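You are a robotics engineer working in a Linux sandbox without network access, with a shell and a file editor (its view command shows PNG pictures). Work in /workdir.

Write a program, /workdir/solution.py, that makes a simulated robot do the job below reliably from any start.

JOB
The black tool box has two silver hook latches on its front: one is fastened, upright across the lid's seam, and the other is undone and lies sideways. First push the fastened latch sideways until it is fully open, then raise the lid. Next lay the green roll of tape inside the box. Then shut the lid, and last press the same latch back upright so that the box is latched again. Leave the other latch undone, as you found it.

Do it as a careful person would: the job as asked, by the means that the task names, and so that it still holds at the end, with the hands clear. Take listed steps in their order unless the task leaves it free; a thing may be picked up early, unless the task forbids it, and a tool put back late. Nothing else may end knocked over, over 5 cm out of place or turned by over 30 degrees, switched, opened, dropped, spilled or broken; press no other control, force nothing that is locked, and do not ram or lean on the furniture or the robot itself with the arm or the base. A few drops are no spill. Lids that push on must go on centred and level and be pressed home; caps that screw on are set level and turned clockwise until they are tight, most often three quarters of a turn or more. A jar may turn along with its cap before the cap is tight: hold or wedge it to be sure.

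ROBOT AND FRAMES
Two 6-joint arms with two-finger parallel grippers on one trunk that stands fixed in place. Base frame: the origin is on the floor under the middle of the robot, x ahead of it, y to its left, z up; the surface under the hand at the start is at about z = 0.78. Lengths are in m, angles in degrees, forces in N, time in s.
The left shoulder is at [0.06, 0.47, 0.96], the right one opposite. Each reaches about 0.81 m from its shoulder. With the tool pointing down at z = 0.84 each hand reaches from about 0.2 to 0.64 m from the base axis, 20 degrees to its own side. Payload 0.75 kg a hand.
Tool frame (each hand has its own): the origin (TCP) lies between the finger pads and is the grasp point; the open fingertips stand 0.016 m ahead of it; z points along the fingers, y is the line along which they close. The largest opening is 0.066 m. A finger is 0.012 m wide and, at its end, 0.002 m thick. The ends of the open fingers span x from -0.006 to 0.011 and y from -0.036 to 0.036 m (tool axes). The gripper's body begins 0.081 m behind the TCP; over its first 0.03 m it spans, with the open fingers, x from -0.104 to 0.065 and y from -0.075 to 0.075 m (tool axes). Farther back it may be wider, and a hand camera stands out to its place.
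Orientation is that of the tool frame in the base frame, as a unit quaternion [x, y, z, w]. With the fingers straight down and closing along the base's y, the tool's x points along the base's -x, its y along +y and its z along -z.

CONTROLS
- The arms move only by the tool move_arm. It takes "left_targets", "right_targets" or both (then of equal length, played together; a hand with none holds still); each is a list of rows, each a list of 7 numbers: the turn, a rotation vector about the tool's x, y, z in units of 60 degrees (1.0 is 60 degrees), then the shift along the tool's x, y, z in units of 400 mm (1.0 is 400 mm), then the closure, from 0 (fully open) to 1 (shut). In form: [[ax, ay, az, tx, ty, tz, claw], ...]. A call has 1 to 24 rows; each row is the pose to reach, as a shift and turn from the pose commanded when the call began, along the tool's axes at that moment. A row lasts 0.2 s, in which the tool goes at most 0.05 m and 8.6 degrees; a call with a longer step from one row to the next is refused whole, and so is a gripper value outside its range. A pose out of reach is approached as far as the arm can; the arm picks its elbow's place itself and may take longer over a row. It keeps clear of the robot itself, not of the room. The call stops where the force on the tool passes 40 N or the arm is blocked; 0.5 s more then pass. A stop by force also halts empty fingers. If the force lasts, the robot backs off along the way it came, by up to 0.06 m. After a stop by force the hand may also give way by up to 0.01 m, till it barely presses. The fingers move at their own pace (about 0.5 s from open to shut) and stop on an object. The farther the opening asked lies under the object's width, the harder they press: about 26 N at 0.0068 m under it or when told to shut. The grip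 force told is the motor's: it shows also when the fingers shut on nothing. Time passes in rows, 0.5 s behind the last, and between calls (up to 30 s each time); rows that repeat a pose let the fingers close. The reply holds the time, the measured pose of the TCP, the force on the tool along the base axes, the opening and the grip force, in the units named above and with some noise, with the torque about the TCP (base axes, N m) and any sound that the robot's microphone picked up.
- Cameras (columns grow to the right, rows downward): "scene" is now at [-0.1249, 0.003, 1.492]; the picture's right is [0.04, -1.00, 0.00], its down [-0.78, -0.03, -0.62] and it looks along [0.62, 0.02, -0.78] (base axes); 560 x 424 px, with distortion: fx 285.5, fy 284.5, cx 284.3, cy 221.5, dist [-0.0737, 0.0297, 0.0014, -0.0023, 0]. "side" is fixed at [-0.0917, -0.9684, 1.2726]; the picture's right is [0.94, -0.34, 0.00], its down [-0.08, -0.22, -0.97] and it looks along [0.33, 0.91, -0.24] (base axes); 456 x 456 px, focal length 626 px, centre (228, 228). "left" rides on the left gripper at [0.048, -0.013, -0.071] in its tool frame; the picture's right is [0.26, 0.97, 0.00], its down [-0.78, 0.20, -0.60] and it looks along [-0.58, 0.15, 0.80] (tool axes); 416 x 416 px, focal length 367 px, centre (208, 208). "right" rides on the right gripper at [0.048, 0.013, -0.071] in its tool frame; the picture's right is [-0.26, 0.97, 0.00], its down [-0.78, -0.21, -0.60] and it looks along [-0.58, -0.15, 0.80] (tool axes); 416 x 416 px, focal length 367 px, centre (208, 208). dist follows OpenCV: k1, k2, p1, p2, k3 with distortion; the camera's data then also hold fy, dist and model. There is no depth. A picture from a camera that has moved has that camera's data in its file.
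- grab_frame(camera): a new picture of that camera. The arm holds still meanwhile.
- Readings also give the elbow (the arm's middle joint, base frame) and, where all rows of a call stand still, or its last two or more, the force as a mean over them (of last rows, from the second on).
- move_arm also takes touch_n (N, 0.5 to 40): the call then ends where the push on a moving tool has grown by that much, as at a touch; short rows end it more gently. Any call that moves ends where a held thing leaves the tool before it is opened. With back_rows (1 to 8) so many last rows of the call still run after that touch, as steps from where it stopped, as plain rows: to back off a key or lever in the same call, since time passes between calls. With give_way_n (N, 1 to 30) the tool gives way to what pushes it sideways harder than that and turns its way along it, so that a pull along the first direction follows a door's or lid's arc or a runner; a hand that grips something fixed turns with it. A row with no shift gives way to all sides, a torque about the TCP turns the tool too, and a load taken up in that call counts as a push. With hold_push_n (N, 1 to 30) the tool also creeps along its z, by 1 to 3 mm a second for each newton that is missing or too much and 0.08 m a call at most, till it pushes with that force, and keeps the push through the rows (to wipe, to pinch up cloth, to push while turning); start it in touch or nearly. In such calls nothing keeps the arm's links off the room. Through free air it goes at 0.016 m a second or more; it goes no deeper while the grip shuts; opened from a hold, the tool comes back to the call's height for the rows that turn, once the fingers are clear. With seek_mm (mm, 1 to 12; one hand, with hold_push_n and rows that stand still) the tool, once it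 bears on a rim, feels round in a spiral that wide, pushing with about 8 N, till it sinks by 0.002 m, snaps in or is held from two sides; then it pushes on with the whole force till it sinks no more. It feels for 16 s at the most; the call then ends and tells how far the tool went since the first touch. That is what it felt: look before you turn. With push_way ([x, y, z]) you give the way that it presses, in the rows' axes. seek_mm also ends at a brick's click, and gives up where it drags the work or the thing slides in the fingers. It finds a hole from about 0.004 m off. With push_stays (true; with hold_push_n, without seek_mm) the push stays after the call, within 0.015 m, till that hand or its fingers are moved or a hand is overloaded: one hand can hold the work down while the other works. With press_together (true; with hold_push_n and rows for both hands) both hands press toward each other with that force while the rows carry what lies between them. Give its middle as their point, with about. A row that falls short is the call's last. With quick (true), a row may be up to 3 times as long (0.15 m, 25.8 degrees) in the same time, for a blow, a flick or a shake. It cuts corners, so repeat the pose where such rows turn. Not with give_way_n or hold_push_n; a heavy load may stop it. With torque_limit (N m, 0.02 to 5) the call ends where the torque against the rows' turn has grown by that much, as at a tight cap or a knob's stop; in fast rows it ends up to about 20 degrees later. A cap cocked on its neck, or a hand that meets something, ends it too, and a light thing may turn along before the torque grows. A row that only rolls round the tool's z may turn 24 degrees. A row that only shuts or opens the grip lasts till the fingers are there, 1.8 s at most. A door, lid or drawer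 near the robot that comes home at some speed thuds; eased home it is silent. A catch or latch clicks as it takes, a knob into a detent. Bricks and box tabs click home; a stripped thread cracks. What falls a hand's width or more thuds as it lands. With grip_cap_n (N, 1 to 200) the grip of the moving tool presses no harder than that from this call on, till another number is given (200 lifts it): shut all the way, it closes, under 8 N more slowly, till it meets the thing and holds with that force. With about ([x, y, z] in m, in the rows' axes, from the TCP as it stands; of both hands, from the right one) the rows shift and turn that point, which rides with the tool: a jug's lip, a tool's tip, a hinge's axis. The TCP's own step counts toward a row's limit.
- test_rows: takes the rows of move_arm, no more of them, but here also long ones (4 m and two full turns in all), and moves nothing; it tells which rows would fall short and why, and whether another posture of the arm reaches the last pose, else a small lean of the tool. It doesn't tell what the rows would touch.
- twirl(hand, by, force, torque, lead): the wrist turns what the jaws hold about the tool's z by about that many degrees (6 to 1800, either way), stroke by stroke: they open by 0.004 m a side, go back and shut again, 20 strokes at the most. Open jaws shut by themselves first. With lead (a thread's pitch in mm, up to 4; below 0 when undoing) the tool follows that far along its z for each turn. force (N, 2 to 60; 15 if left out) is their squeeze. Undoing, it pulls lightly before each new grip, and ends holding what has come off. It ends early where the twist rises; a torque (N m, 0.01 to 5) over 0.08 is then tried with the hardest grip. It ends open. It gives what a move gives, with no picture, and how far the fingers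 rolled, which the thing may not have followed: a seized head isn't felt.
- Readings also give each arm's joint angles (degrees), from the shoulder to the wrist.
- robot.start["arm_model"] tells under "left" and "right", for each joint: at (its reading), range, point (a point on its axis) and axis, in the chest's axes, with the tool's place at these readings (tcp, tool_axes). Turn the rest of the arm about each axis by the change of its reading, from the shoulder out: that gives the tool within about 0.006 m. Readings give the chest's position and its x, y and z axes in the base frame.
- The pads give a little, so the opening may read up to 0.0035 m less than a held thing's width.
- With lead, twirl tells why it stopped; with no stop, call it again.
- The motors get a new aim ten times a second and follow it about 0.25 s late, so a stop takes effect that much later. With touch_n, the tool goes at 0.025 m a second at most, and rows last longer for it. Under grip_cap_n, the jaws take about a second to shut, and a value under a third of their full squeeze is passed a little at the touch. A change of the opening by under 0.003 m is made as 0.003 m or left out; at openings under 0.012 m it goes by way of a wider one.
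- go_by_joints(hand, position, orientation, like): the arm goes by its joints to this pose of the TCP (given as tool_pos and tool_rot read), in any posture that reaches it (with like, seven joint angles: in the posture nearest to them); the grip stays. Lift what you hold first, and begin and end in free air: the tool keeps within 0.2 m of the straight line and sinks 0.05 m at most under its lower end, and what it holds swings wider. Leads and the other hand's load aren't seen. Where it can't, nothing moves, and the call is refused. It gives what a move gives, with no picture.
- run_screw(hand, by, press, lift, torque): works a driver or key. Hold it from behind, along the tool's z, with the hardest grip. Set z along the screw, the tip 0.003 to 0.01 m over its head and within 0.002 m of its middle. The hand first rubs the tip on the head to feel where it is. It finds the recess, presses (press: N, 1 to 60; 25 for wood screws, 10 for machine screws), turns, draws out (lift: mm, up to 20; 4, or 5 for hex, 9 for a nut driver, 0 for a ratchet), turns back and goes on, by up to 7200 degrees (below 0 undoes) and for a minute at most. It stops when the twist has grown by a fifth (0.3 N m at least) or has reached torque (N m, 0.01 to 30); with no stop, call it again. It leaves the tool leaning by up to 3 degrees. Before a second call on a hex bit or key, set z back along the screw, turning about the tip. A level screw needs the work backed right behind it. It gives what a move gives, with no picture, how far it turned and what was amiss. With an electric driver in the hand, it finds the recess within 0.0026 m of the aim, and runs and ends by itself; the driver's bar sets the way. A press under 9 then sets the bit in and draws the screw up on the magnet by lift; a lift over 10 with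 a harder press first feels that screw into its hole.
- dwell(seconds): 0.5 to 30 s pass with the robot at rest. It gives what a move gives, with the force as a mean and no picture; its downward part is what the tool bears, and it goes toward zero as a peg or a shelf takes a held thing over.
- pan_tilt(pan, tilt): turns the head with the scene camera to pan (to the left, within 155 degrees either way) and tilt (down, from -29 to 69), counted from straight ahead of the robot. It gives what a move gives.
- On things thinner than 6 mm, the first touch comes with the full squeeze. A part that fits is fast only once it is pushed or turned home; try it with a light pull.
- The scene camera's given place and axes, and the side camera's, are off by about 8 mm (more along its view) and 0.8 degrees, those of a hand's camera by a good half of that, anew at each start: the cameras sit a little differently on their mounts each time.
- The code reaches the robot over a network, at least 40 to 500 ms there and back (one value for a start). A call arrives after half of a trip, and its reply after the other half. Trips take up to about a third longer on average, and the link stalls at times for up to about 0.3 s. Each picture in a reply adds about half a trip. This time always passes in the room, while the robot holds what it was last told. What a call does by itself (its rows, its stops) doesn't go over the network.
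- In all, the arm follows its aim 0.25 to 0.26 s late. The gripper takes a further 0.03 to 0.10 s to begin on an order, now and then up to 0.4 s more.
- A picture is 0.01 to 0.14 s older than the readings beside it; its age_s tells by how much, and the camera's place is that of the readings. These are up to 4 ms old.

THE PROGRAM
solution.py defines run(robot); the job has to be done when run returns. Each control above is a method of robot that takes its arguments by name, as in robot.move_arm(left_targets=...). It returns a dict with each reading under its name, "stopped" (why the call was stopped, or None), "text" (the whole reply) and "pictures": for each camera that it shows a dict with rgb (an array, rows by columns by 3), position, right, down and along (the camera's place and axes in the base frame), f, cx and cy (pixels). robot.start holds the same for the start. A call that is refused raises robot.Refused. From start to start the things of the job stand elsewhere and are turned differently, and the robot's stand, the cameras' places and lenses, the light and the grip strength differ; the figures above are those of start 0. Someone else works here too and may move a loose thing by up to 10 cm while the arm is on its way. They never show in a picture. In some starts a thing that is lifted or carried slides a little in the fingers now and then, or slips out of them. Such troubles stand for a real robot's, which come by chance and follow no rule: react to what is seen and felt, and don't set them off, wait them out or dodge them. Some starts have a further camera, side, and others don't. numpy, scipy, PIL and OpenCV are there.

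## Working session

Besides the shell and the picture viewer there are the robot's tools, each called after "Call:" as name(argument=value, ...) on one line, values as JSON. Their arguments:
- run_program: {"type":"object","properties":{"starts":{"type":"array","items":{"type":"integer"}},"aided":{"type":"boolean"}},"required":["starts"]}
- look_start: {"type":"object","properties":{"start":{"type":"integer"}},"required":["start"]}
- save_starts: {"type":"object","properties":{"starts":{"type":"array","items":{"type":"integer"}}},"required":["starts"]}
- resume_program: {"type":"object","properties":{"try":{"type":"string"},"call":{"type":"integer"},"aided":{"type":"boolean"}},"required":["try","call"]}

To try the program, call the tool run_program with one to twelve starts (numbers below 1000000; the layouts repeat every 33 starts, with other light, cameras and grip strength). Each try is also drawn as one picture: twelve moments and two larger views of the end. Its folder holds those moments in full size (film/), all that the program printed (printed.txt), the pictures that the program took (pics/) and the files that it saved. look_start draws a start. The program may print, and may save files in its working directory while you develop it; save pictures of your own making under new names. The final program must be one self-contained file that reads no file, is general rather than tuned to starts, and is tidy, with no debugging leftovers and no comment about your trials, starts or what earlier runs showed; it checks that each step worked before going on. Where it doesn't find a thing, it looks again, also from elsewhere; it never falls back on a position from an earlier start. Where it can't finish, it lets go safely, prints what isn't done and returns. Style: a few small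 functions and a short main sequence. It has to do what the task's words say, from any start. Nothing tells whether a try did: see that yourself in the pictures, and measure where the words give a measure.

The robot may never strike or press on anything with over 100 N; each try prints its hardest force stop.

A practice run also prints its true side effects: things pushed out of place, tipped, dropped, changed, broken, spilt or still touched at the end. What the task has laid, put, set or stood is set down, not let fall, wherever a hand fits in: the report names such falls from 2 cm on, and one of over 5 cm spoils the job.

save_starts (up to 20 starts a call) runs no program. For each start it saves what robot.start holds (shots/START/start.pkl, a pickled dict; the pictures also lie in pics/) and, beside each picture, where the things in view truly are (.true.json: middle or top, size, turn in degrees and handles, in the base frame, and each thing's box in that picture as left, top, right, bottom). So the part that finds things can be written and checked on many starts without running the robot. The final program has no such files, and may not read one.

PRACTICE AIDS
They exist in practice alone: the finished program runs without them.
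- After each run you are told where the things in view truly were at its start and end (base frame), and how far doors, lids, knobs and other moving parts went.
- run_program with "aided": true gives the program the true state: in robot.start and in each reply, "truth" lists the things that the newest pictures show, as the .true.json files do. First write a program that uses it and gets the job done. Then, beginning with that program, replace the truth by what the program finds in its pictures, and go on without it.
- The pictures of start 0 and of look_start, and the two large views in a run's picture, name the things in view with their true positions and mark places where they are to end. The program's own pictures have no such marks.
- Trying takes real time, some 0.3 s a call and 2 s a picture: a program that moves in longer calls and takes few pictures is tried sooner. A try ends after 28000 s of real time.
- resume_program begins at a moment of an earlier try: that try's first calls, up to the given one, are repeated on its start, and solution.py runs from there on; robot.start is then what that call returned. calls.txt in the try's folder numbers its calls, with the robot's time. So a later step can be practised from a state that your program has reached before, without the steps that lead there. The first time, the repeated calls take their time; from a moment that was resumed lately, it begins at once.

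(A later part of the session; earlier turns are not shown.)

Call:
run_program(starts=[10,3,19,1,2,4,6,7,9,15,26,28], aided=true)

```text
start 10: the program ran to its end; ended at 364 s after 174 calls; force stops 0; side effects: none; picture: runs/017_start10/film.png
truly, at the start (base frame, m): right tool box hook middle [0.329, 0.031, 0.905], turned to 0.0 degrees (shut 0.0, open 90.0); tool box lid middle [0.438, 0.15, 0.947], turned to -0.0 degrees (shut 0.0, open 105.0); insulating tape middle [0.469, -0.216, 0.789], turned -126.0 degrees; left tool box hook middle [0.329, 0.237, 0.875], turned to 90.0 degrees (shut 0.0, open 90.0); tool box middle [0.44, 0.15, 0.841], turned -90.0 degrees
truly, at the end (base frame, m): right tool box hook middle [0.329, 0.033, 0.905], turned to 0.0 degrees (shut 0.0, open 90.0); tool box lid middle [0.439, 0.15, 0.947], turned to -0.0 degrees (shut 0.0, open 105.0); insulating tape middle [0.429, 0.096, 0.793], turned -125.0 degrees; left tool box hook middle [0.332, 0.239, 0.875], turned to 90.0 degrees (shut 0.0, open 90.0); tool box middle [0.441, 0.15, 0.841], turned -91.0 degrees
truly, parts that move: right tool box hook turns from 0 (shut) to 90 (open) degrees: 0 at the start, 0 to 90 on the way, 0 at the end; tool box lid turns from 0 (shut) to 105 (open) degrees: -0 at the start, -0 to 105 on the way, -0 at the end; left tool box hook turns from 0 (shut) to 90 (open) degrees: 90 at the start, 90 to 90 on the way, 90 at the end; amplifier treble knob turns from -135 (shut) to 135 (open) degrees: -0 at the start, -0 to -0 on the way, -0 at the end; amplifier bass knob turns from -135 (shut) to 135 (open) degrees: -0 at the start, -0 to -0 on the way, -0 at the end; amplifier volume knob turns from -135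 (shut) to 135 (open) degrees: -0 at the start, -0 to -0 on the way, -0 at the end; test bulb switch turns from -11 (shut) to 11 (open) degrees: -11 at the start, -11 to -11 on the way, -11 at the end
stow_tape, try 1: the tape has been moved
Done: the tape is in the box, and the box is shut and latched.
calls 174 time 363.3 low matches [(56, 0.71), (64, 0.49), (66, 0.72), (126, 0.7), (128, 0.69)]

start 3: the program ran to its end; ended at 288 s after 161 calls; force stops 0; side effects: none; picture: runs/017_start3/film.png
truly, at the start (base frame, m): right tool box hook middle [0.206, 0.065, 0.905], turned to 0.0 degrees (shut 0.0, open 90.0); tool box lid middle [0.332, 0.165, 0.947], turned to -0.0 degrees (shut 0.0, open 105.0); insulating tape middle [0.283, -0.157, 0.789], turned 148.0 degrees; left tool box hook middle [0.238, 0.269, 0.874], turned to 90.0 degrees (shut 0.0, open 90.0); tool box middle [0.334, 0.165, 0.841], turned -99.0 degrees; tin of nuts middle [0.535, 0.35, 0.8], turned -90.0 degrees; steel parts dish middle [0.57, 0.23, 0.801], turned -90.0 degrees; soldering iron rest middle [0.569, -0.08, 0.8], turned -90.0 degrees; spare heating element middle [0.578, 0.059, 0.793], turned 60.0 degrees; new pointed soldering bit middle [0.586, 0.0, 0.783], turned -90.0 degrees
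truly, at the end (base frame, m): right tool box hook middle [0.21, 0.061, 0.905], turned to 0.0 degrees (shut 0.0, open 90.0); tool box lid middle [0.336, 0.163, 0.947], turned to -0.0 degrees (shut 0.0, open 105.0); insulating tape middle [0.323, 0.11, 0.793], turned 151.0 degrees; left tool box hook middle [0.241, 0.265, 0.875], turned to 90.0 degrees (shut 0.0, open 90.0); tool box middle [0.337, 0.162, 0.841], turned -98.0 degrees; tin of nuts middle [0.535, 0.35, 0.8], turned -90.0 degrees
truly, parts that move: right tool box hook turns from 0 (shut) to 90 (open) degrees: 0 at the start, 0 to 90 on the way, 0 at the end; tool box lid turns from 0 (shut) to 105 (open) degrees: -0 at the start, -0 to 105 on the way, -0 at the end; left tool box hook turns from 0 (shut) to 90 (open) degrees: 90 at the start, 90 to 90 on the way, 90 at the end; amplifier bass knob turns from -135 (shut) to 135 (open) degrees: -0 at the start, -0 to -0 on the way, -0 at the end; amplifier treble knob turns from -135 (shut) to 135 (open) degrees: -0 at the start, -0 to -0 on the way, -0 at the end; amplifier volume knob turns from -135 (shut) to 135 (open) degrees: -0 at the start, -0 to -0 on the way, -0 at the end; test bulb switch turns from -11 (shut) to 11 (open) degrees: -11 at the start, -11 to -11 on the way, -11 at the end
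Done: the tape is in the box, and the box is shut and latched.
calls 161 time 287.9 low matches [(61, 0.66), (63, 0.66), (65, 0.48), (105, 0.71), (111, 0.69), (115, 0.7), (121, 0.7)]

start 19: the program ran to its end; ended at 304 s after 166 calls; force stops 0; side effects: none; picture: runs/017_start19/film.png
truly, at the start (base frame, m): right tool box hook middle [0.218, -0.041, 0.905], turned to 0.0 degrees (shut 0.0, open 90.0); tool box lid middle [0.343, 0.06, 0.947], turned to -0.0 degrees (shut 0.0, open 105.0); insulating tape middle [0.377, -0.223, 0.789], turned 94.0 degrees; left tool box hook middle [0.248, 0.163, 0.875], turned to 90.0 degrees (shut 0.0, open 90.0); tool box middle [0.345, 0.06, 0.841], turned -98.0 degrees
truly, at the end (base frame, m): right tool box hook middle [0.219, -0.035, 0.905], turned to 0.0 degrees (shut 0.0, open 90.0); tool box lid middle [0.346, 0.064, 0.947], turned to -0.0 degrees (shut 0.0, open 105.0); insulating tape middle [0.33, 0.009, 0.793], turned 94.0 degrees; left tool box hook middle [0.253, 0.169, 0.875], turned to 90.0 degrees (shut 0.0, open 90.0); tin of nuts middle [0.535, 0.35, 0.8], turned -90.0 degrees; tool box middle [0.348, 0.064, 0.841], turned -99.0 degrees
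truly, parts that move: right tool box hook turns from 0 (shut) to 90 (open) degrees: 0 at the start, 0 to 90 on the way, 0 at the end; tool box lid turns from 0 (shut) to 105 (open) degrees: -0 at the start, -0 to 105 on the way, -0 at the end; left tool box hook turns from 0 (shut) to 90 (open) degrees: 90 at the start, 90 to 90 on the way, 90 at the end; amplifier treble knob turns from -135 (shut) to 135 (open) degrees: -0 at the start, -0 to -0 on the way, -0 at the end; amplifier bass knob turns from -135 (shut) to 135 (open) degrees: -0 at the start, -0 to -0 on the way, -0 at the end; amplifier volume knob turns from -135 (shut) to 135 (open) degrees: -0 at the start, -0 to -0 on the way, -0 at the end; test bulb switch turns from -11 (shut) to 11 (open) degrees: -11 at the start, -11 to -11 on the way, -11 at the end
Done: the tape is in the box, and the box is shut and latched.
calls 166 time 303.7 low matches [(61, 0.64), (63, 0.54), (113, 0.69), (115, 0.68), (117, 0.71)]

start 1: the program ran to its end; ended at 336 s after 167 calls; force stops 0; side effects: none; picture: runs/017_start1/film.png
truly, at the start (base frame, m): right tool box hook middle [0.279, -0.018, 0.905], turned to 0.0 degrees (shut 0.0, open 90.0); tool box lid middle [0.388, 0.1, 0.947], turned to -0.0 degrees (shut 0.0, open 105.0); insulating tape middle [0.293, -0.311, 0.789], turned -17.0 degrees; left tool box hook middle [0.279, 0.188, 0.875], turned to 90.0 degrees (shut 0.0, open 90.0); tool box middle [0.39, 0.1, 0.841], turned -90.0 degrees; soldering iron rest middle [0.569, -0.08, 0.8], turned -90.0 degrees
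truly, at the end (base frame, m): right tool box hook middle [0.279, -0.018, 0.905], turned to 0.0 degrees (shut 0.0, open 90.0); tool box lid middle [0.388, 0.1, 0.947], turned to -0.0 degrees (shut 0.0, open 105.0); insulating tape middle [0.383, 0.047, 0.793], turned -16.0 degrees; left tool box hook middle [0.279, 0.188, 0.875], turned to 90.0 degrees (shut 0.0, open 90.0); tool box middle [0.39, 0.1, 0.841], turned -90.0 degrees
truly, parts that move: right tool box hook turns from 0 (shut) to 90 (open) degrees: 0 at the start, 0 to 90 on the way, 0 at the end; tool box lid turns from 0 (shut) to 105 (open) degrees: -0 at the start, -0 to 105 on the way, -0 at the end; left tool box hook turns from 0 (shut) to 90 (open) degrees: 90 at the start, 90 to 90 on the way, 90 at the end; amplifier treble knob turns from -135 (shut) to 135 (open) degrees: -0 at the start, -0 to -0 on the way, -0 at the end; amplifier bass knob turns from -135 (shut) to 135 (open) degrees: -0 at the start, -0 to -0 on the way, -0 at the end; amplifier volume knob turns from -135 (shut) to 135 (open) degrees: -0 at the start, -0 to -0 on the way, -0 at the end; test bulb switch turns from -11 (shut) to 11 (open) degrees: -11 at the start, -11 to -11 on the way, -11 at the end
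Done: the tape is in the box, and the box is shut and latched.
calls 167 time 335.8 low matches [(35, 0.65), (60, 0.71), (64, 0.57), (107, 0.7), (116, 0.7), (118, 0.69), (124, 0.72)]

start 2: the program ran to its end; ended at 281 s after 174 calls; force stops 0; side effects: none; picture: runs/017_start2/film.png
truly, at the start (base frame, m): right tool box hook middle [0.279, 0.032, 0.905], turned to 0.0 degrees (shut 0.0, open 90.0); tool box lid middle [0.388, 0.15, 0.947], turned to -0.0 degrees (shut 0.0, open 105.0); insulating tape middle [0.331, -0.115, 0.789], turned -98.0 degrees; left tool box hook middle [0.279, 0.238, 0.875], turned to 90.0 degrees (shut 0.0, open 90.0); tool box middle [0.39, 0.15, 0.841], turned -90.0 degrees; steel parts dish middle [0.57, 0.28, 0.801], turned -90.0 degrees; soldering iron rest middle [0.569, -0.03, 0.8], turned -90.0 degrees
truly, at the end (base frame, m): right tool box hook middle [0.279, 0.032, 0.905], turned to 0.0 degrees (shut 0.0, open 90.0); tool box lid middle [0.39, 0.149, 0.947], turned to -0.0 degrees (shut 0.0, open 105.0); insulating tape middle [0.381, 0.092, 0.793], turned -101.0 degrees; left tool box hook middle [0.281, 0.238, 0.875], turned to 90.0 degrees (shut 0.0, open 90.0); tool box middle [0.391, 0.149, 0.841], turned -91.0 degrees; tin of nuts middle [0.535, 0.4, 0.8], turned -90.0 degrees
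truly, parts that move: right tool box hook turns from 0 (shut) to 90 (open) degrees: 0 at the start, 0 to 88.5 on the way, 0 at the end; tool box lid turns from 0 (shut) to 105 (open) degrees: -0 at the start, -0 to 105 on the way, -0 at the end; left tool box hook turns from 0 (shut) to 90 (open) degrees: 90 at the start, 90 to 90 on the way, 90 at the end; amplifier treble knob turns from -135 (shut) to 135 (open) degrees: -0 at the start, -0 to -0 on the way, -0 at the end; amplifier bass knob turns from -135 (shut) to 135 (open) degrees: -0 at the start, -0 to -0 on the way, -0 at the end; amplifier volume knob turns from -135 (shut) to 135 (open) degrees: -0 at the start, -0 to -0 on the way, -0 at the end; test bulb switch turns from -11 (shut) to 11 (open) degrees: -11 at the start, -11 to -11 on the way, -11 at the end
Done: the tape is in the box, and the box is shut and latched.
calls 174 time 281.1 low matches [(64, 0.65), (66, 0.67), (68, 0.53), (113, 0.71)]

start 4: the program ran to its end; ended at 300 s after 174 calls; force stops 0; side effects: none; picture: runs/017_start4/film.png
truly, at the start (base frame, m): right tool box hook middle [0.279, 0.032, 0.905], turned to 0.0 degrees (shut 0.0, open 90.0); tool box lid middle [0.388, 0.15, 0.947], turned to -0.0 degrees (shut 0.0, open 105.0); insulating tape middle [0.263, -0.229, 0.789], turned -158.0 degrees; left tool box hook middle [0.279, 0.238, 0.875], turned to 90.0 degrees (shut 0.0, open 90.0); tool box middle [0.39, 0.15, 0.841], turned -90.0 degrees; soldering iron rest middle [0.569, -0.03, 0.8], turned -90.0 degrees
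truly, at the end (base frame, m): right tool box hook middle [0.278, 0.033, 0.905], turned to 0.0 degrees (shut 0.0, open 90.0); tool box lid middle [0.389, 0.15, 0.947], turned to -0.0 degrees (shut 0.0, open 105.0); insulating tape middle [0.387, 0.095, 0.793], turned -159.0 degrees; left tool box hook middle [0.28, 0.239, 0.875], turned to 90.0 degrees (shut 0.0, open 90.0); tool box middle [0.39, 0.15, 0.841], turned -91.0 degrees
truly, parts that move: right tool box hook turns from 0 (shut) to 90 (open) degrees: 0 at the start, 0 to 90 on the way, 0 at the end; tool box lid turns from 0 (shut) to 105 (open) degrees: -0 at the start, -0 to 105 on the way, -0 at the end; left tool box hook turns from 0 (shut) to 90 (open) degrees: 90 at the start, 90 to 90 on the way, 90 at the end; amplifier treble knob turns from -135 (shut) to 135 (open) degrees: -0 at the start, -0 to -0 on the way, -0 at the end; amplifier bass knob turns from -135 (shut) to 135 (open) degrees: -0 at the start, -0 to -0 on the way, -0 at the end; amplifier volume knob turns from -135 (shut) to 135 (open) degrees: -0 at the start, -0 to -0 on the way, -0 at the end; test bulb switch turns from -11 (shut) to 11 (open) degrees: -11 at the start, -11 to -11 on the way, -11 at the end
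Done: the tape is in the box, and the box is shut and latched.
calls 174 time 299.7 low matches [(62, 0.61), (64, 0.48), (109, 0.71), (114, 0.72), (120, 0.63)]

start 6: the program ran to its end; ended at 435 s after 220 calls; force stops 0; side effects: none; picture: runs/017_start6/film.png
truly, at the start (base frame, m): right tool box hook middle [0.279, -0.018, 0.905], turned to 0.0 degrees (shut 0.0, open 90.0); tool box lid middle [0.388, 0.1, 0.947], turned to -0.0 degrees (shut 0.0, open 105.0); insulating tape middle [0.306, -0.148, 0.789], turned -83.0 degrees; left tool box hook middle [0.279, 0.188, 0.875], turned to 90.0 degrees (shut 0.0, open 90.0); tool box middle [0.39, 0.1, 0.841], turned -90.0 degrees; spare heating element middle [0.578, 0.059, 0.793], turned 60.0 degrees
truly, at the end (base frame, m): right tool box hook middle [0.293, -0.046, 0.875], turned to 90.0 degrees (shut 0.0, open 90.0); tool box lid middle [0.403, 0.09, 0.947], turned to -0.0 degrees (shut 0.0, open 105.0); insulating tape middle [0.399, 0.039, 0.793], turned -83.0 degrees; left tool box hook middle [0.295, 0.178, 0.875], turned to 90.0 degrees (shut 0.0, open 90.0); tool box middle [0.405, 0.09, 0.841], turned -90.0 degrees
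truly, parts that move: right tool box hook turns from 0 (shut) to 90 (open) degrees: 0 at the start, 0 to 90 on the way, 90 at the end; tool box lid turns from 0 (shut) to 105 (open) degrees: -0 at the start, -0 to 105 on the way, -0 at the end; left tool box hook turns from 0 (shut) to 90 (open) degrees: 90 at the start, 90 to 90 on the way, 90 at the end; amplifier treble knob turns from -135 (shut) to 135 (open) degrees: -0 at the start, -0 to -0 on the way, -0 at the end; amplifier bass knob turns from -135 (shut) to 135 (open) degrees: -0 at the start, -0 to -0 on the way, -0 at the end; amplifier volume knob turns from -135 (shut) to 135 (open) degrees: -0 at the start, -0 to -0 on the way, -0 at the end; test bulb switch turns from -11 (shut) to 11 (open) degrees: -11 at the start, -11 to -11 on the way, -11 at the end
   !! 47 move_arm ["left hand out of reach, approached as far as the arm can: row 1 (row 1: the arm would meet the robot's body; short by 0.016 m and 1.0 degrees)"]
   !! 48 move_arm ["left hand out of reach, approached as far as the arm can: row 2 (row 2: the arm would meet the robot's body; short by 0.012 m and 1.0 degrees)"]
   !! 127 move_arm ["left hand out of reach, approached as far as the arm can: row 1 (row 1: the arm would meet the robot's body; short by 0.033 m and 2.0 degrees)"]
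   !! 171 move_arm ["left hand out of reach, approached as far as the arm can: row 2 (row 2: the arm would meet the robot's body; short by 0.021 m and 4.0 degrees)"]
swing_latch, try 1: the latch has not come round
swing_latch, try 2: the latch is not to be seen
swing_latch, try 3: the latch is not to be seen
swing_latch, try 4: the latch is not to be seen
Stopped (giving up). Not done: fasten the latch
calls 220 time 435.0 low matches [(61, 0.69), (65, 0.71), (106, 0.65), (122, 0.65), (124, 0.49), (126, 0.7), (185, 0.0), (200, 0.0), (215, 0.0)]

start 7: the program ran to its end; ended at 283 s after 167 calls; force stops 0; side effects: none; picture: runs/017_start7/film.png
truly, at the start (base frame, m): right tool box hook middle [0.279, 0.032, 0.905], turned to 0.0 degrees (shut 0.0, open 90.0); tool box lid middle [0.388, 0.15, 0.947], turned to -0.0 degrees (shut 0.0, open 105.0); insulating tape middle [0.364, -0.265, 0.789], turned 95.0 degrees; left tool box hook middle [0.279, 0.238, 0.875], turned to 90.0 degrees (shut 0.0, open 90.0); tool box middle [0.39, 0.15, 0.841], turned -90.0 degrees; steel parts dish middle [0.57, 0.28, 0.801], turned -90.0 degrees; soldering iron rest middle [0.569, -0.03, 0.8], turned -90.0 degrees
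truly, at the end (base frame, m): right tool box hook middle [0.278, 0.032, 0.905], turned to 0.0 degrees (shut 0.0, open 90.0); tool box lid middle [0.388, 0.15, 0.947], turned to -0.0 degrees (shut 0.0, open 105.0); insulating tape middle [0.384, 0.099, 0.793], turned 97.0 degrees; left tool box hook middle [0.279, 0.238, 0.875], turned to 90.0 degrees (shut 0.0, open 90.0); tool box middle [0.389, 0.15, 0.841], turned -90.0 degrees
truly, parts that move: right tool box hook turns from 0 (shut) to 90 (open) degrees: 0 at the start, 0 to 90 on the way, 0 at the end; tool box lid turns from 0 (shut) to 105 (open) degrees: -0 at the start, -0 to 105 on the way, -0 at the end; left tool box hook turns from 0 (shut) to 90 (open) degrees: 90 at the start, 90 to 90 on the way, 90 at the end; amplifier treble knob turns from -135 (shut) to 135 (open) degrees: -0 at the start, -0 to -0 on the way, -0 at the end; amplifier bass knob turns from -135 (shut) to 135 (open) degrees: -0 at the start, -0 to -0 on the way, -0 at the end; amplifier volume knob turns from -135 (shut) to 135 (open) degrees: -0 at the start, -0 to -0 on the way, -0 at the end; test bulb switch turns from -11 (shut) to 11 (open) degrees: -11 at the start, -11 to -11 on the way, -11 at the end
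Done: the tape is in the box, and the box is shut and latched.
calls 167 time 282.8 low matches [(65, 0.64), (67, 0.62)]

start 9: the program ran to its end; ended at 380 s after 170 calls; force stops 0; side effects: none; picture: runs/017_start9/film.png
truly, at the start (base frame, m): right tool box hook middle [0.279, 0.031, 0.905], turned to 0.0 degrees (shut 0.0, open 90.0); tool box lid middle [0.388, 0.15, 0.947], turned to -0.0 degrees (shut 0.0, open 105.0); insulating tape middle [0.388, -0.162, 0.789], turned -145.0 degrees; left tool box hook middle [0.279, 0.237, 0.875], turned to 90.0 degrees (shut 0.0, open 90.0); tool box middle [0.39, 0.15, 0.841], turned -90.0 degrees; steel parts dish middle [0.57, 0.28, 0.801], turned -90.0 degrees; tin of nuts middle [0.535, 0.4, 0.8], turned -90.0 degrees
truly, at the end (base frame, m): right tool box hook middle [0.278, 0.031, 0.905], turned to 0.0 degrees (shut 0.0, open 90.0); tool box lid middle [0.388, 0.149, 0.947], turned to -0.0 degrees (shut 0.0, open 105.0); insulating tape middle [0.38, 0.097, 0.793], turned -144.0 degrees; left tool box hook middle [0.279, 0.237, 0.875], turned to 90.0 degrees (shut 0.0, open 90.0); tool box middle [0.389, 0.149, 0.841], turned -90.0 degrees; tin of nuts middle [0.535, 0.4, 0.8], turned -90.0 degrees
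truly, parts that move: right tool box hook turns from 0 (shut) to 90 (open) degrees: 0 at the start, 0 to 90 on the way, 0 at the end; tool box lid turns from 0 (shut) to 105 (open) degrees: -0 at the start, -0 to 105 on the way, -0 at the end; left tool box hook turns from 0 (shut) to 90 (open) degrees: 90 at the start, 90 to 90 on the way, 90 at the end; amplifier treble knob turns from -135 (shut) to 135 (open) degrees: -0 at the start, -0 to -0 on the way, -0 at the end; test bulb switch turns from -11 (shut) to 11 (open) degrees: -11 at the start, -11 to -11 on the way, -11 at the end; amplifier bass knob turns from -135 (shut) to 135 (open) degrees: -0 at the start, -0 to -0 on the way, -0 at the end; amplifier volume knob turns from -135 (shut) to 135 (open) degrees: -0 at the start, -0 to -0 on the way, -0 at the end
Done: the tape is in the box, and the box is shut and latched.
calls 170 time 379.9 low matches [(34, 0.67), (60, 0.7), (62, 0.53), (110, 0.66), (119, 0.7)]

start 15: the program ran to its end; ended at 295 s after 169 calls; force stops 0; side effects: none; picture: runs/017_start15/film.png
truly, at the start (base frame, m): right tool box hook middle [0.246, 0.008, 0.905], turned to 0.0 degrees (shut 0.0, open 90.0); tool box lid middle [0.351, 0.13, 0.947], turned to -0.0 degrees (shut 0.0, open 105.0); insulating tape middle [0.474, -0.167, 0.789], turned -65.0 degrees; left tool box hook middle [0.24, 0.214, 0.875], turned to 90.0 degrees (shut 0.0, open 90.0); tool box middle [0.353, 0.13, 0.841], turned -88.0 degrees; spare heating element middle [0.578, 0.109, 0.793], turned 60.0 degrees; steel parts dish middle [0.57, 0.28, 0.801], turned -90.0 degrees; stick of solder middle [0.59, 0.17, 0.782], turned -84.0 degrees; soldering iron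 rest middle [0.569, -0.03, 0.8], turned -90.0 degrees
truly, at the end (base frame, m): right tool box hook middle [0.246, 0.007, 0.905], turned to 0.0 degrees (shut 0.0, open 90.0); tool box lid middle [0.351, 0.129, 0.947], turned to -0.0 degrees (shut 0.0, open 105.0); insulating tape middle [0.343, 0.075, 0.793], turned -65.0 degrees; left tool box hook middle [0.24, 0.213, 0.875], turned to 90.0 degrees (shut 0.0, open 90.0); tool box middle [0.353, 0.129, 0.841], turned -88.0 degrees; tin of nuts middle [0.535, 0.4, 0.8], turned -90.0 degrees
truly, parts that move: right tool box hook turns from 0 (shut) to 90 (open) degrees: 0 at the start, 0 to 90 on the way, 0 at the end; tool box lid turns from 0 (shut) to 105 (open) degrees: -0 at the start, -0 to 105 on the way, -0 at the end; left tool box hook turns from 0 (shut) to 90 (open) degrees: 90 at the start, 90 to 90 on the way, 90 at the end; amplifier treble knob turns from -135 (shut) to 135 (open) degrees: -0 at the start, -0 to -0 on the way, -0 at the end; amplifier bass knob turns from -135 (shut) to 135 (open) degrees: -0 at the start, -0 to -0 on the way, -0 at the end; amplifier volume knob turns from -135 (shut) to 135 (open) degrees: -0 at the start, -0 to -0 on the way, -0 at the end; test bulb switch turns from -11 (shut) to 11 (open) degrees: -11 at the start, -11 to -11 on the way, -11 at the end
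Done: the tape is in the box, and the box is shut and latched.
calls 169 time 295.0 low matches [(68, 0.55), (70, 0.69), (118, 0.67)]

start 26: the program ran to its end; ended at 284 s after 168 calls; force stops 0; side effects: none; picture: runs/017_start26/film.png
truly, at the start (base frame, m): right tool box hook middle [0.329, 0.032, 0.905], turned to 0.0 degrees (shut 0.0, open 90.0); tool box lid middle [0.438, 0.15, 0.947], turned to -0.0 degrees (shut 0.0, open 105.0); insulating tape middle [0.423, -0.126, 0.789], turned -7.0 degrees; left tool box hook middle [0.329, 0.238, 0.875], turned to 90.0 degrees (shut 0.0, open 90.0); tool box middle [0.44, 0.15, 0.841], turned -90.0 degrees; tin of nuts middle [0.585, 0.4, 0.8], turned -90.0 degrees
truly, at the end (base frame, m): right tool box hook middle [0.328, 0.032, 0.905], turned to 0.0 degrees (shut 0.0, open 90.0); tool box lid middle [0.438, 0.15, 0.947], turned to -0.0 degrees (shut 0.0, open 105.0); insulating tape middle [0.434, 0.099, 0.793], turned -11.0 degrees; left tool box hook middle [0.329, 0.238, 0.875], turned to 90.0 degrees (shut 0.0, open 90.0); tool box middle [0.439, 0.15, 0.841], turned -90.0 degrees
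truly, parts that move: right tool box hook turns from 0 (shut) to 90 (open) degrees: 0 at the start, 0 to 90 on the way, 0 at the end; tool box lid turns from 0 (shut) to 105 (open) degrees: -0 at the start, -0 to 105 on the way, -0 at the end; left tool box hook turns from 0 (shut) to 90 (open) degrees: 90 at the start, 90 to 90 on the way, 90 at the end; amplifier treble knob turns from -135 (shut) to 135 (open) degrees: -0 at the start, -0 to -0 on the way, -0 at the end; amplifier bass knob turns from -135 (shut) to 135 (open) degrees: -0 at the start, -0 to -0 on the way, -0 at the end; amplifier volume knob turns from -135 (shut) to 135 (open) degrees: -0 at the start, -0 to -0 on the way, -0 at the end; test bulb switch turns from -11 (shut) to 11 (open) degrees: -11 at the start, -11 to -11 on the way, -11 at the end
Done: the tape is in the box, and the box is shut and latched.
calls 168 time 283.9 low matches [(59, 0.72), (63, 0.66), (65, 0.59), (119, 0.64)]

start 28: the program ran to its end; ended at 275 s after 165 calls; force stops 0; side effects: none; picture: runs/017_start28/film.png
truly, at the start (base frame, m): right tool box hook middle [0.287, 0.005, 0.905], turned to 0.0 degrees (shut 0.0, open 90.0); tool box lid middle [0.373, 0.141, 0.947], turned to -0.0 degrees (shut 0.0, open 105.0); insulating tape middle [0.468, -0.243, 0.789], turned -133.0 degrees; left tool box hook middle [0.251, 0.208, 0.875], turned to 90.0 degrees (shut 0.0, open 90.0); tool box middle [0.375, 0.141, 0.841], turned -80.0 degrees
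truly, at the end (base frame, m): right tool box hook middle [0.286, 0.005, 0.905], turned to 0.0 degrees (shut 0.0, open 90.0); tool box lid middle [0.373, 0.141, 0.947], turned to -0.0 degrees (shut 0.0, open 105.0); insulating tape middle [0.372, 0.082, 0.793], turned -132.0 degrees; left tool box hook middle [0.251, 0.208, 0.875], turned to 90.0 degrees (shut 0.0, open 90.0); tool box middle [0.375, 0.141, 0.841], turned -80.0 degrees
truly, parts that move: right tool box hook turns from 0 (shut) to 90 (open) degrees: 0 at the start, 0 to 90 on the way, 0 at the end; tool box lid turns from 0 (shut) to 105 (open) degrees: -0 at the start, -0 to 105 on the way, -0 at the end; left tool box hook turns from 0 (shut) to 90 (open) degrees: 90 at the start, 90 to 90 on the way, 90 at the end; amplifier treble knob turns from -135 (shut) to 135 (open) degrees: -0 at the start, -0 to -0 on the way, -0 at the end; amplifier bass knob turns from -135 (shut) to 135 (open) degrees: -0 at the start, -0 to -0 on the way, -0 at the end; amplifier volume knob turns from -135 (shut) to 135 (open) degrees: -0 at the start, -0 to -0 on the way, -0 at the end; test bulb switch turns from -11 (shut) to 11 (open) degrees: -11 at the start, -11 to -11 on the way, -11 at the end
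Done: the tape is in the box, and the box is shut and latched.
calls 165 time 274.7 low matches [(52, 0.68), (62, 0.66), (64, 0.51), (66, 0.69), (113, 0.66), (115, 0.6)]
```

```bash
cd /workdir && ls && cat src/a_base.py
```

```text
b1.pkl
b1.py
b2.py
b3.py
ba.py
boxm.py
data.py
e1.py
e2.py
e3.py
embed.py
f1.py
f2.py
f3.py
kfit.py
kin.py
ksim.py
l1.py
lib0.py
lidnotes.sh
lidtest.py
lidtest2.py
mk.sh
mont.py
mounts.pkl
notes.sh
off.py
pics
runs
sheet.py
shots
solution.py
src
src_old
start0
summ.py
t1.py
t2.py
t3.py
t_mask.py
t_scene.py
v
vis.py
x1.py
x2.py
x3.py
x4.py
zoom.py
"""Unlatch the tool box, open it, lay the tape inside, shut it and latch it again."""
import itertools
from contextlib import contextmanager

import cv2
import numpy as np
from numpy.linalg import inv, norm
from scipy.spatial.transform import Rotation


# ---------------------------------------------------------------- geometry

def turn(axis, degrees):
    return Rotation.from_euler(axis, degrees, degrees=True).as_matrix()


def spin(vector):
    return Rotation.from_rotvec(vector).as_matrix()


def rotvec(matrix):
    return Rotation.from_matrix(matrix).as_rotvec()


def pose(rotation=np.eye(3), position=(0, 0, 0)):
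    frame = np.eye(4)
    frame[:3, :3], frame[:3, 3] = rotation, position
    return frame


def apply(frame, points):
    return np.asarray(points) @ frame[:3, :3].T + frame[:3, 3]


def nudge(frame, twist):
    """The frame shifted by twist[:3] and turned about its origin by twist[3:]."""
    return pose(spin(twist[3:]) @ frame[:3, :3], frame[:3, 3] + twist[:3])


def gap(target, frame):
    """The twist that nudges frame onto target."""
    return np.r_[target[:3, 3] - frame[:3, 3], rotvec(target[:3, :3] @ frame[:3, :3].T)]


def tool(point, pitch=0, yaw=0, roll=0, at=(0, 0, 0)):
    """Tool pose with its point `at` on `point`. Pitch 0 points down, 90 ahead."""
    rotation = turn("z", yaw) @ turn("y", -pitch) @ np.diag([-1., 1, -1]) @ turn("z", roll)
    return pose(rotation, np.asarray(point) - rotation @ at)


def raised(frame, height):
    return nudge(frame, np.r_[0, 0, height, 0, 0, 0])


def drawn_back(frame, distance):
    return frame @ pose(position=[0, 0, -distance])


def cuboids(*millimetres):
    return np.array(millimetres, float).reshape(-1, 3, 2) / 1000


# Shapes in the box's frame: origin on the floor under its middle, x to its back, y to the left.
TABLE, BOX_FLOOR, LID_OPEN, LATCH_OPEN = 0.78, 0.784, 105, 90
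HINGE = np.array([0.106, 0, 0.904])
PIVOTS = np.array([[-0.108, -0.112, 0.881], [-0.108, 0.112, 0.881]])
BODY = cuboids((-104, 104, -200, 200, 780, 903))
LID = cuboids((-104, 104, -200, 200, 904, 959.5), (-120, -104, -35, 35, 909, 916),
              (-9, 9, -75, 75, 976, 983), (-7, 7, -74, -62, 960, 976), (-7, 7, 62, 74, 960, 976))
HOOK = cuboids((-2, 2, -12, 6, -6, 6), (-2, 2, -12, -4, 6, 40), (-2, 2, -12, 8, 40, 46),
               (-16, -2, -12, -8, 27, 46))
TAPE_RADIUS, TAPE_CORE, TAPE_HEIGHT = 0.031, 0.0203, 0.019
# The robot's own deck (base frame), and the corners of a finger and of its root (tool frame).
DECK = cuboids((-400, 165, -700, 700, 700, 830))
FINGER = np.array([[-15.2, 3.1, -25.6], [-0.9, -0.7, 16], [9, -0.7, 16], [9, 1.6, 16], [15.3, 14.8, -15.2]]) / 1000
KNUCKLE = np.array([[15, 0, -27], [15, 33, -25], [15, 47, -37], [-16, 0, -26], [-26, 0, -63], [-26, 47, -63],
                    [15, 15, -15]]) / 1000


def lid_frame(degrees):
    rotation = turn("y", degrees)
    return pose(rotation, HINGE - rotation @ HINGE)


def hook_frame(hook, degrees):
    return pose(turn("x", degrees), PIVOTS[hook])


def fingers(points, width):
    """Points of a finger, placed on both fingers at this opening."""
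    one = points + [0, 0.52 * width, 0]
    return one, one * [1, -1, 1]


def pieces_along(corners, count):
    """Short pieces (start, end) spread along each side of a polyline."""
    share = (np.arange(count)[:, None, None] + [[1], [1.1]]) / (count + 1)
    return np.concatenate([a + share * (b - a) for a, b in corners])


def circle_pieces(radius, height, count):
    angles = np.linspace(0, 2 * np.pi, count, endpoint=False)[:, None] + [0, 0.01]
    return np.stack([radius * np.cos(angles), radius * np.sin(angles), height + 0 * angles], -1)


# ---------------------------------------------------------------- pictures

class View:
    """One picture with its camera, and the edges in it."""
    BINS = 12

    def __init__(self, picture):
        self.rgb = picture["rgb"]
        self.height, self.width = self.rgb.shape[:2]
        axes = np.array([picture["right"], picture["down"], picture["along"]]).T
        self.frame = pose(spin(rotvec(axes)), picture["position"])
        self.focal = np.array([picture["f"], picture.get("fy", picture["f"])])
        self.centre = np.array([picture["cx"], picture["cy"]]) - 0.5
        self.dist = np.array(picture.get("dist", [0] * 5), float)
        self.log = np.log(cv2.GaussianBlur(self.rgb.astype(np.float32), (0, 0), 0.8) + 10)
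        self.hidden = np.zeros((self.height, self.width), np.uint8)

    def pixels(self, points):
        """Project points given in the camera's frame."""
        x, y = np.moveaxis(points[..., :2] / np.maximum(points[..., 2:], 1e-3), -1, 0)
        k1, k2, p1, p2, _ = self.dist
        r = np.minimum(x * x + y * y, 4)
        k = 1 + k1 * r + k2 * r * r
        return np.stack([x * k + 2 * p1 * x * y + p2 * (r + 2 * x * x),
                         y * k + 2 * p2 * x * y + p1 * (r + 2 * y * y)], -1) * self.focal + self.centre

    def cells(self, pixels):
        u, v = np.moveaxis(np.rint(pixels).astype(int), -1, 0)
        return v.clip(0, self.height - 1), u.clip(0, self.width - 1)

    def shows(self, pixels):
        v, u = self.cells(pixels)
        inside = (u > 3) & (v > 3) & (u < self.width - 4) & (v < self.height - 4)
        return inside & (self.hidden[v, u] == 0)

    def hide(self, points):
        """Leave out the part of the picture that these points (camera frame) span."""
        hull = cv2.convexHull(np.rint(self.pixels(points)).astype(np.int32))
        cv2.fillPoly(self.hidden, [hull], 1)
        cv2.polylines(self.hidden, [hull], True, 1, 11)

    def line_distances(self):
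        """For each direction, every pixel's distance to a straight edge that runs that way."""
        canvas = np.full((self.BINS, self.height, self.width), 255, np.uint8)
        for plane in (self.log.mean(2), self.log[..., 0]):
            grey = np.clip((plane - np.log(14)) * 86, 0, 255).astype(np.uint8)
            lines = cv2.createLineSegmentDetector().detect(grey)[0]
            for x0, y0, x1, y1 in [] if lines is None else lines.reshape(-1, 4).tolist():
                if np.hypot(x1 - x0, y1 - y0) > 7:
                    low = int(np.floor(np.arctan2(y1 - y0, x1 - x0) / np.pi * self.BINS))
                    for k in (low, low + 1):
                        cv2.line(canvas[k % self.BINS], (round(x0), round(y0)), (round(x1), round(y1)), 0)
        return np.array([cv2.distanceTransform(c, cv2.DIST_L2, 3) for c in canvas])

    def edge_offsets(self, pieces, reach):
        """For each piece: its normal, how far off the nearest clear edge lies, and its clarity."""
        along = pieces[:, 1] - pieces[:, 0]
        along /= norm(along, axis=1)[:, None] + 1e-9
        normal = np.c_[-along[:, 1], along[:, 0]]
        steps = np.arange(-reach - 1, reach + 1.1, 0.5)
        grid = (pieces[:, 0, None, None] + normal[:, None, None] * steps[:, None, None]
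                + along[:, None, None] * np.arange(-3, 4)[:, None]).astype(np.float32)
        profile = cv2.remap(self.log, grid.reshape(len(grid), -1, 2), None, cv2.INTER_LINEAR,
                            borderMode=cv2.BORDER_REPLICATE).reshape(len(grid), -1, 7, 3).mean(2)
        slope = norm(profile[:, 2:] - profile[:, :-2], axis=2) / np.sqrt(3)
        low, mid, high, steps = slope[:, :-2], slope[:, 1:-1], slope[:, 2:], steps[2:-2]
        peak = (mid >= low) & (mid > high)
        best = np.arange(len(grid)), np.argmax(peak * np.sqrt(mid) * np.exp(-(steps / reach) ** 2 / 2), 1)
        shift = peak * (high - low) / np.maximum(2 * mid - low - high, 1e-6) / 4
        return normal, steps[best[1]] + shift[best], (peak * np.clip(mid / 0.02 - 0.6, 0, 1))[best]

    def support(self, pieces):
        """The share of these pieces that lie on an edge of the picture."""
        pieces = pieces[self.shows(pieces[:, 0])]
        if len(pieces) < 12:
            return 0.0
        _, offset, clarity = self.edge_offsets(pieces, 2)
        return float(np.mean(clarity * (np.abs(offset) < 1.5)))

    def greenness(self, pixels):
        red, green, blue = np.moveaxis(self.log[self.cells(pixels)], -1, 0)
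        return np.clip((green - np.maximum(red, blue)) / 0.1 - 0.2, 0, 1)

    def green_ring(self, camera, level, step=0.002):
        """Where on this level a green ring of the tape's size lies, if there is one."""
        grid = np.stack(np.meshgrid(np.arange(0.15, 0.7, step), np.arange(-0.48, 0.48, step), level), -1)[:, :, 0]
        seen = apply(inv(camera), grid)
        pixels = self.pixels(seen)
        shown, greenness = self.shows(pixels) & (seen[..., 2] > 0.03), self.greenness(pixels)
        radius = np.hypot(*np.mgrid[-25:26, -25:26]) * step

        def share(inner, outer, unseen):
            kernel = ((radius >= inner) & (radius < outer)).astype(float)
            return cv2.filter2D(np.where(shown, greenness, unseen), -1, kernel / kernel.sum())
        score = share(0.021, 0.029, 0.3) - share(0, 0.013, 0.2) - share(0.035, 0.048, 0.1)
        return grid.reshape(-1, 3)[score.argmax(), :2] if score.max() > 0.35 else None


def edges_of(cuboid):
    for axis, i, j in itertools.product(range(3), (0, 1), (0, 1)):
        start = cuboid[range(3), np.roll([0, i, j], axis)]
        yield start, np.where(np.arange(3) == axis, cuboid[:, 1], start)


def in_shadow(points, eye, cuboid):
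    """Which points does the cuboid hide from the eye?"""
    rays = eye - points
    rays[np.abs(rays) < 1e-9] = 1e-9
    share = ((cuboid + [2e-4, -2e-4]).T[:, None] - points) / rays
    return share.min(0).max(1).clip(0) < share.max(0).min(1).clip(None, 1)


def visible_pieces(view, frame, shape, obstacles, margin):
    """Short pieces of a shape's edges that the camera sees. Frames lead into the camera's."""
    found = [np.zeros((0, 2, 3))]
    for start, end in (edge for cuboid in shape for edge in edges_of(cuboid)):
        points = np.linspace(start, end, 200)
        seen = apply(frame, points)
        pixels = view.pixels(seen)
        keep = (seen[:, 2] > 0.03) & (pixels > -margin).all(1)
        keep &= (pixels < np.add([view.width, view.height], margin)).all(1)
        run = np.r_[0, np.cumsum(norm(np.diff(pixels[keep], axis=0), axis=1))]
        length = norm(end - start)
        if run[-1] >= 5:
            count = max(1, round(run[-1] / np.clip(view.focal[0] / 30 * (length / 0.1) ** 0.3, 4, 14)))
            points = points[keep][np.searchsorted(run, (np.arange(count) + 0.5) / count * run[-1])]
            found.append(np.stack([points, points + (end - start) / length / 1000], 1))
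    pieces = np.concatenate(found)
    for other, solids in obstacles:
        for cuboid in solids:
            points = apply(inv(other) @ frame, pieces[:, 0])
            pieces = pieces[~in_shadow(points, inv(other)[:3, 3], cuboid)]
    return pieces


# A model is a function (state, margin) -> projection, and a projection a function
# state -> pixels of the edge pieces that were visible when it was made.

def linearise(project, state, free):
    pixels = project(state)
    slopes = np.zeros((len(pixels), 2, len(state)))
    for k in free:
        slopes[..., k] = (project(state + 1e-5 * (np.arange(len(state)) == k)) - pixels)[:, 0] / 1e-5
    return pixels, slopes


def search(view, model, mean, cov, free, rng, count=2500):
    """The likely state whose edges lie best on the picture's lines, by narrowing random trials."""
    distances = view.line_distances()
    root = np.zeros((len(mean), len(free)))
    root[free] = np.linalg.cholesky(cov[np.ix_(free, free)])
    trials, best = 1.15 * rng.standard_normal((2 * count, len(free))), np.zeros(len(free))
    for margin in (60, 60, 60, 15, 15, 15, 15, 15, 15):
        state = mean + root @ best
        pieces, slopes = linearise(model(state, margin), state, free)
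        if len(pieces) < 10:
            break
        du, dv = (pieces[:, 1] - pieces[:, 0]).T
        bins = np.rint(np.arctan2(dv, du) / np.pi * view.BINS).astype(int) % view.BINS
        moves = (trials - best) @ (slopes @ root).reshape(-1, len(free)).T
        pixels = (pieces[:, 0] + moves.reshape(len(trials), -1, 2)).astype(np.float32)
        scale = np.clip(np.median(norm(pixels.std(0), axis=1)) / 3, 2, 14)
        hits = 1 / (1 + (distances[(bins, *view.cells(pixels))] / scale) ** 2)
        score = np.where(view.shows(pixels), hits, 0.4).mean(1) - 0.002 * (trials ** 2).sum(1)
        elite = trials[np.argsort(-score)[:60]]
        best = elite[:5].mean(0)
        jitter = rng.multivariate_normal(0 * best, np.atleast_2d(np.cov(elite.T)), count)
        trials = np.r_[elite, rng.choice(elite, count) + jitter * rng.uniform(0.1, 0.8, (count, 1))]
    return mean + root @ best


def refine(view, model, state, mean, cov, free, noise):
    """Pull the model onto the nearest edges. Gives the state and its covariance."""
    for reach in (6, 4, 3, 2.5, 2, 2):
        pieces, slopes = linearise(model(state, 0), state, free)
        keep = view.shows(pieces[:, 0])
        if keep.sum() < 25:
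            return mean, cov
        normal, offset, clarity = view.edge_offsets(pieces[keep], reach)
        rows, step = np.einsum("mi,mik->mk", normal, slopes[keep]), 0 * state
        for _ in range(4):
            weight = clarity / (1 + ((offset - rows @ step) / reach * 2) ** 2) / noise ** 2
            sharper = inv(inv(cov) + rows.T @ (rows * weight[:, None]))
            step = sharper @ (rows.T @ (weight * offset) + inv(cov) @ (mean - state))
        state = state + step
    return state, (sharper + sharper.T) / 2


def fit(view, model, priors, free, enough, proof=None, noise=3.0):
    """The best (match, state, cov) of a few searches from each prior; one that is good enough ends them."""
    rng, results = np.random.default_rng(0), []
    for mean, cov in (priors * 3)[:max(3, len(priors))]:
        state, cov = refine(view, model, search(view, model, mean, cov, free, rng), mean, cov, free, noise)
        match = view.support(model(state, 0)(state))
        results.append((min(match, proof(state)) if proof else match, state, cov))
        if results[-1][0] >= enough:
            break
    return max(results, key=lambda result: result[0])
```

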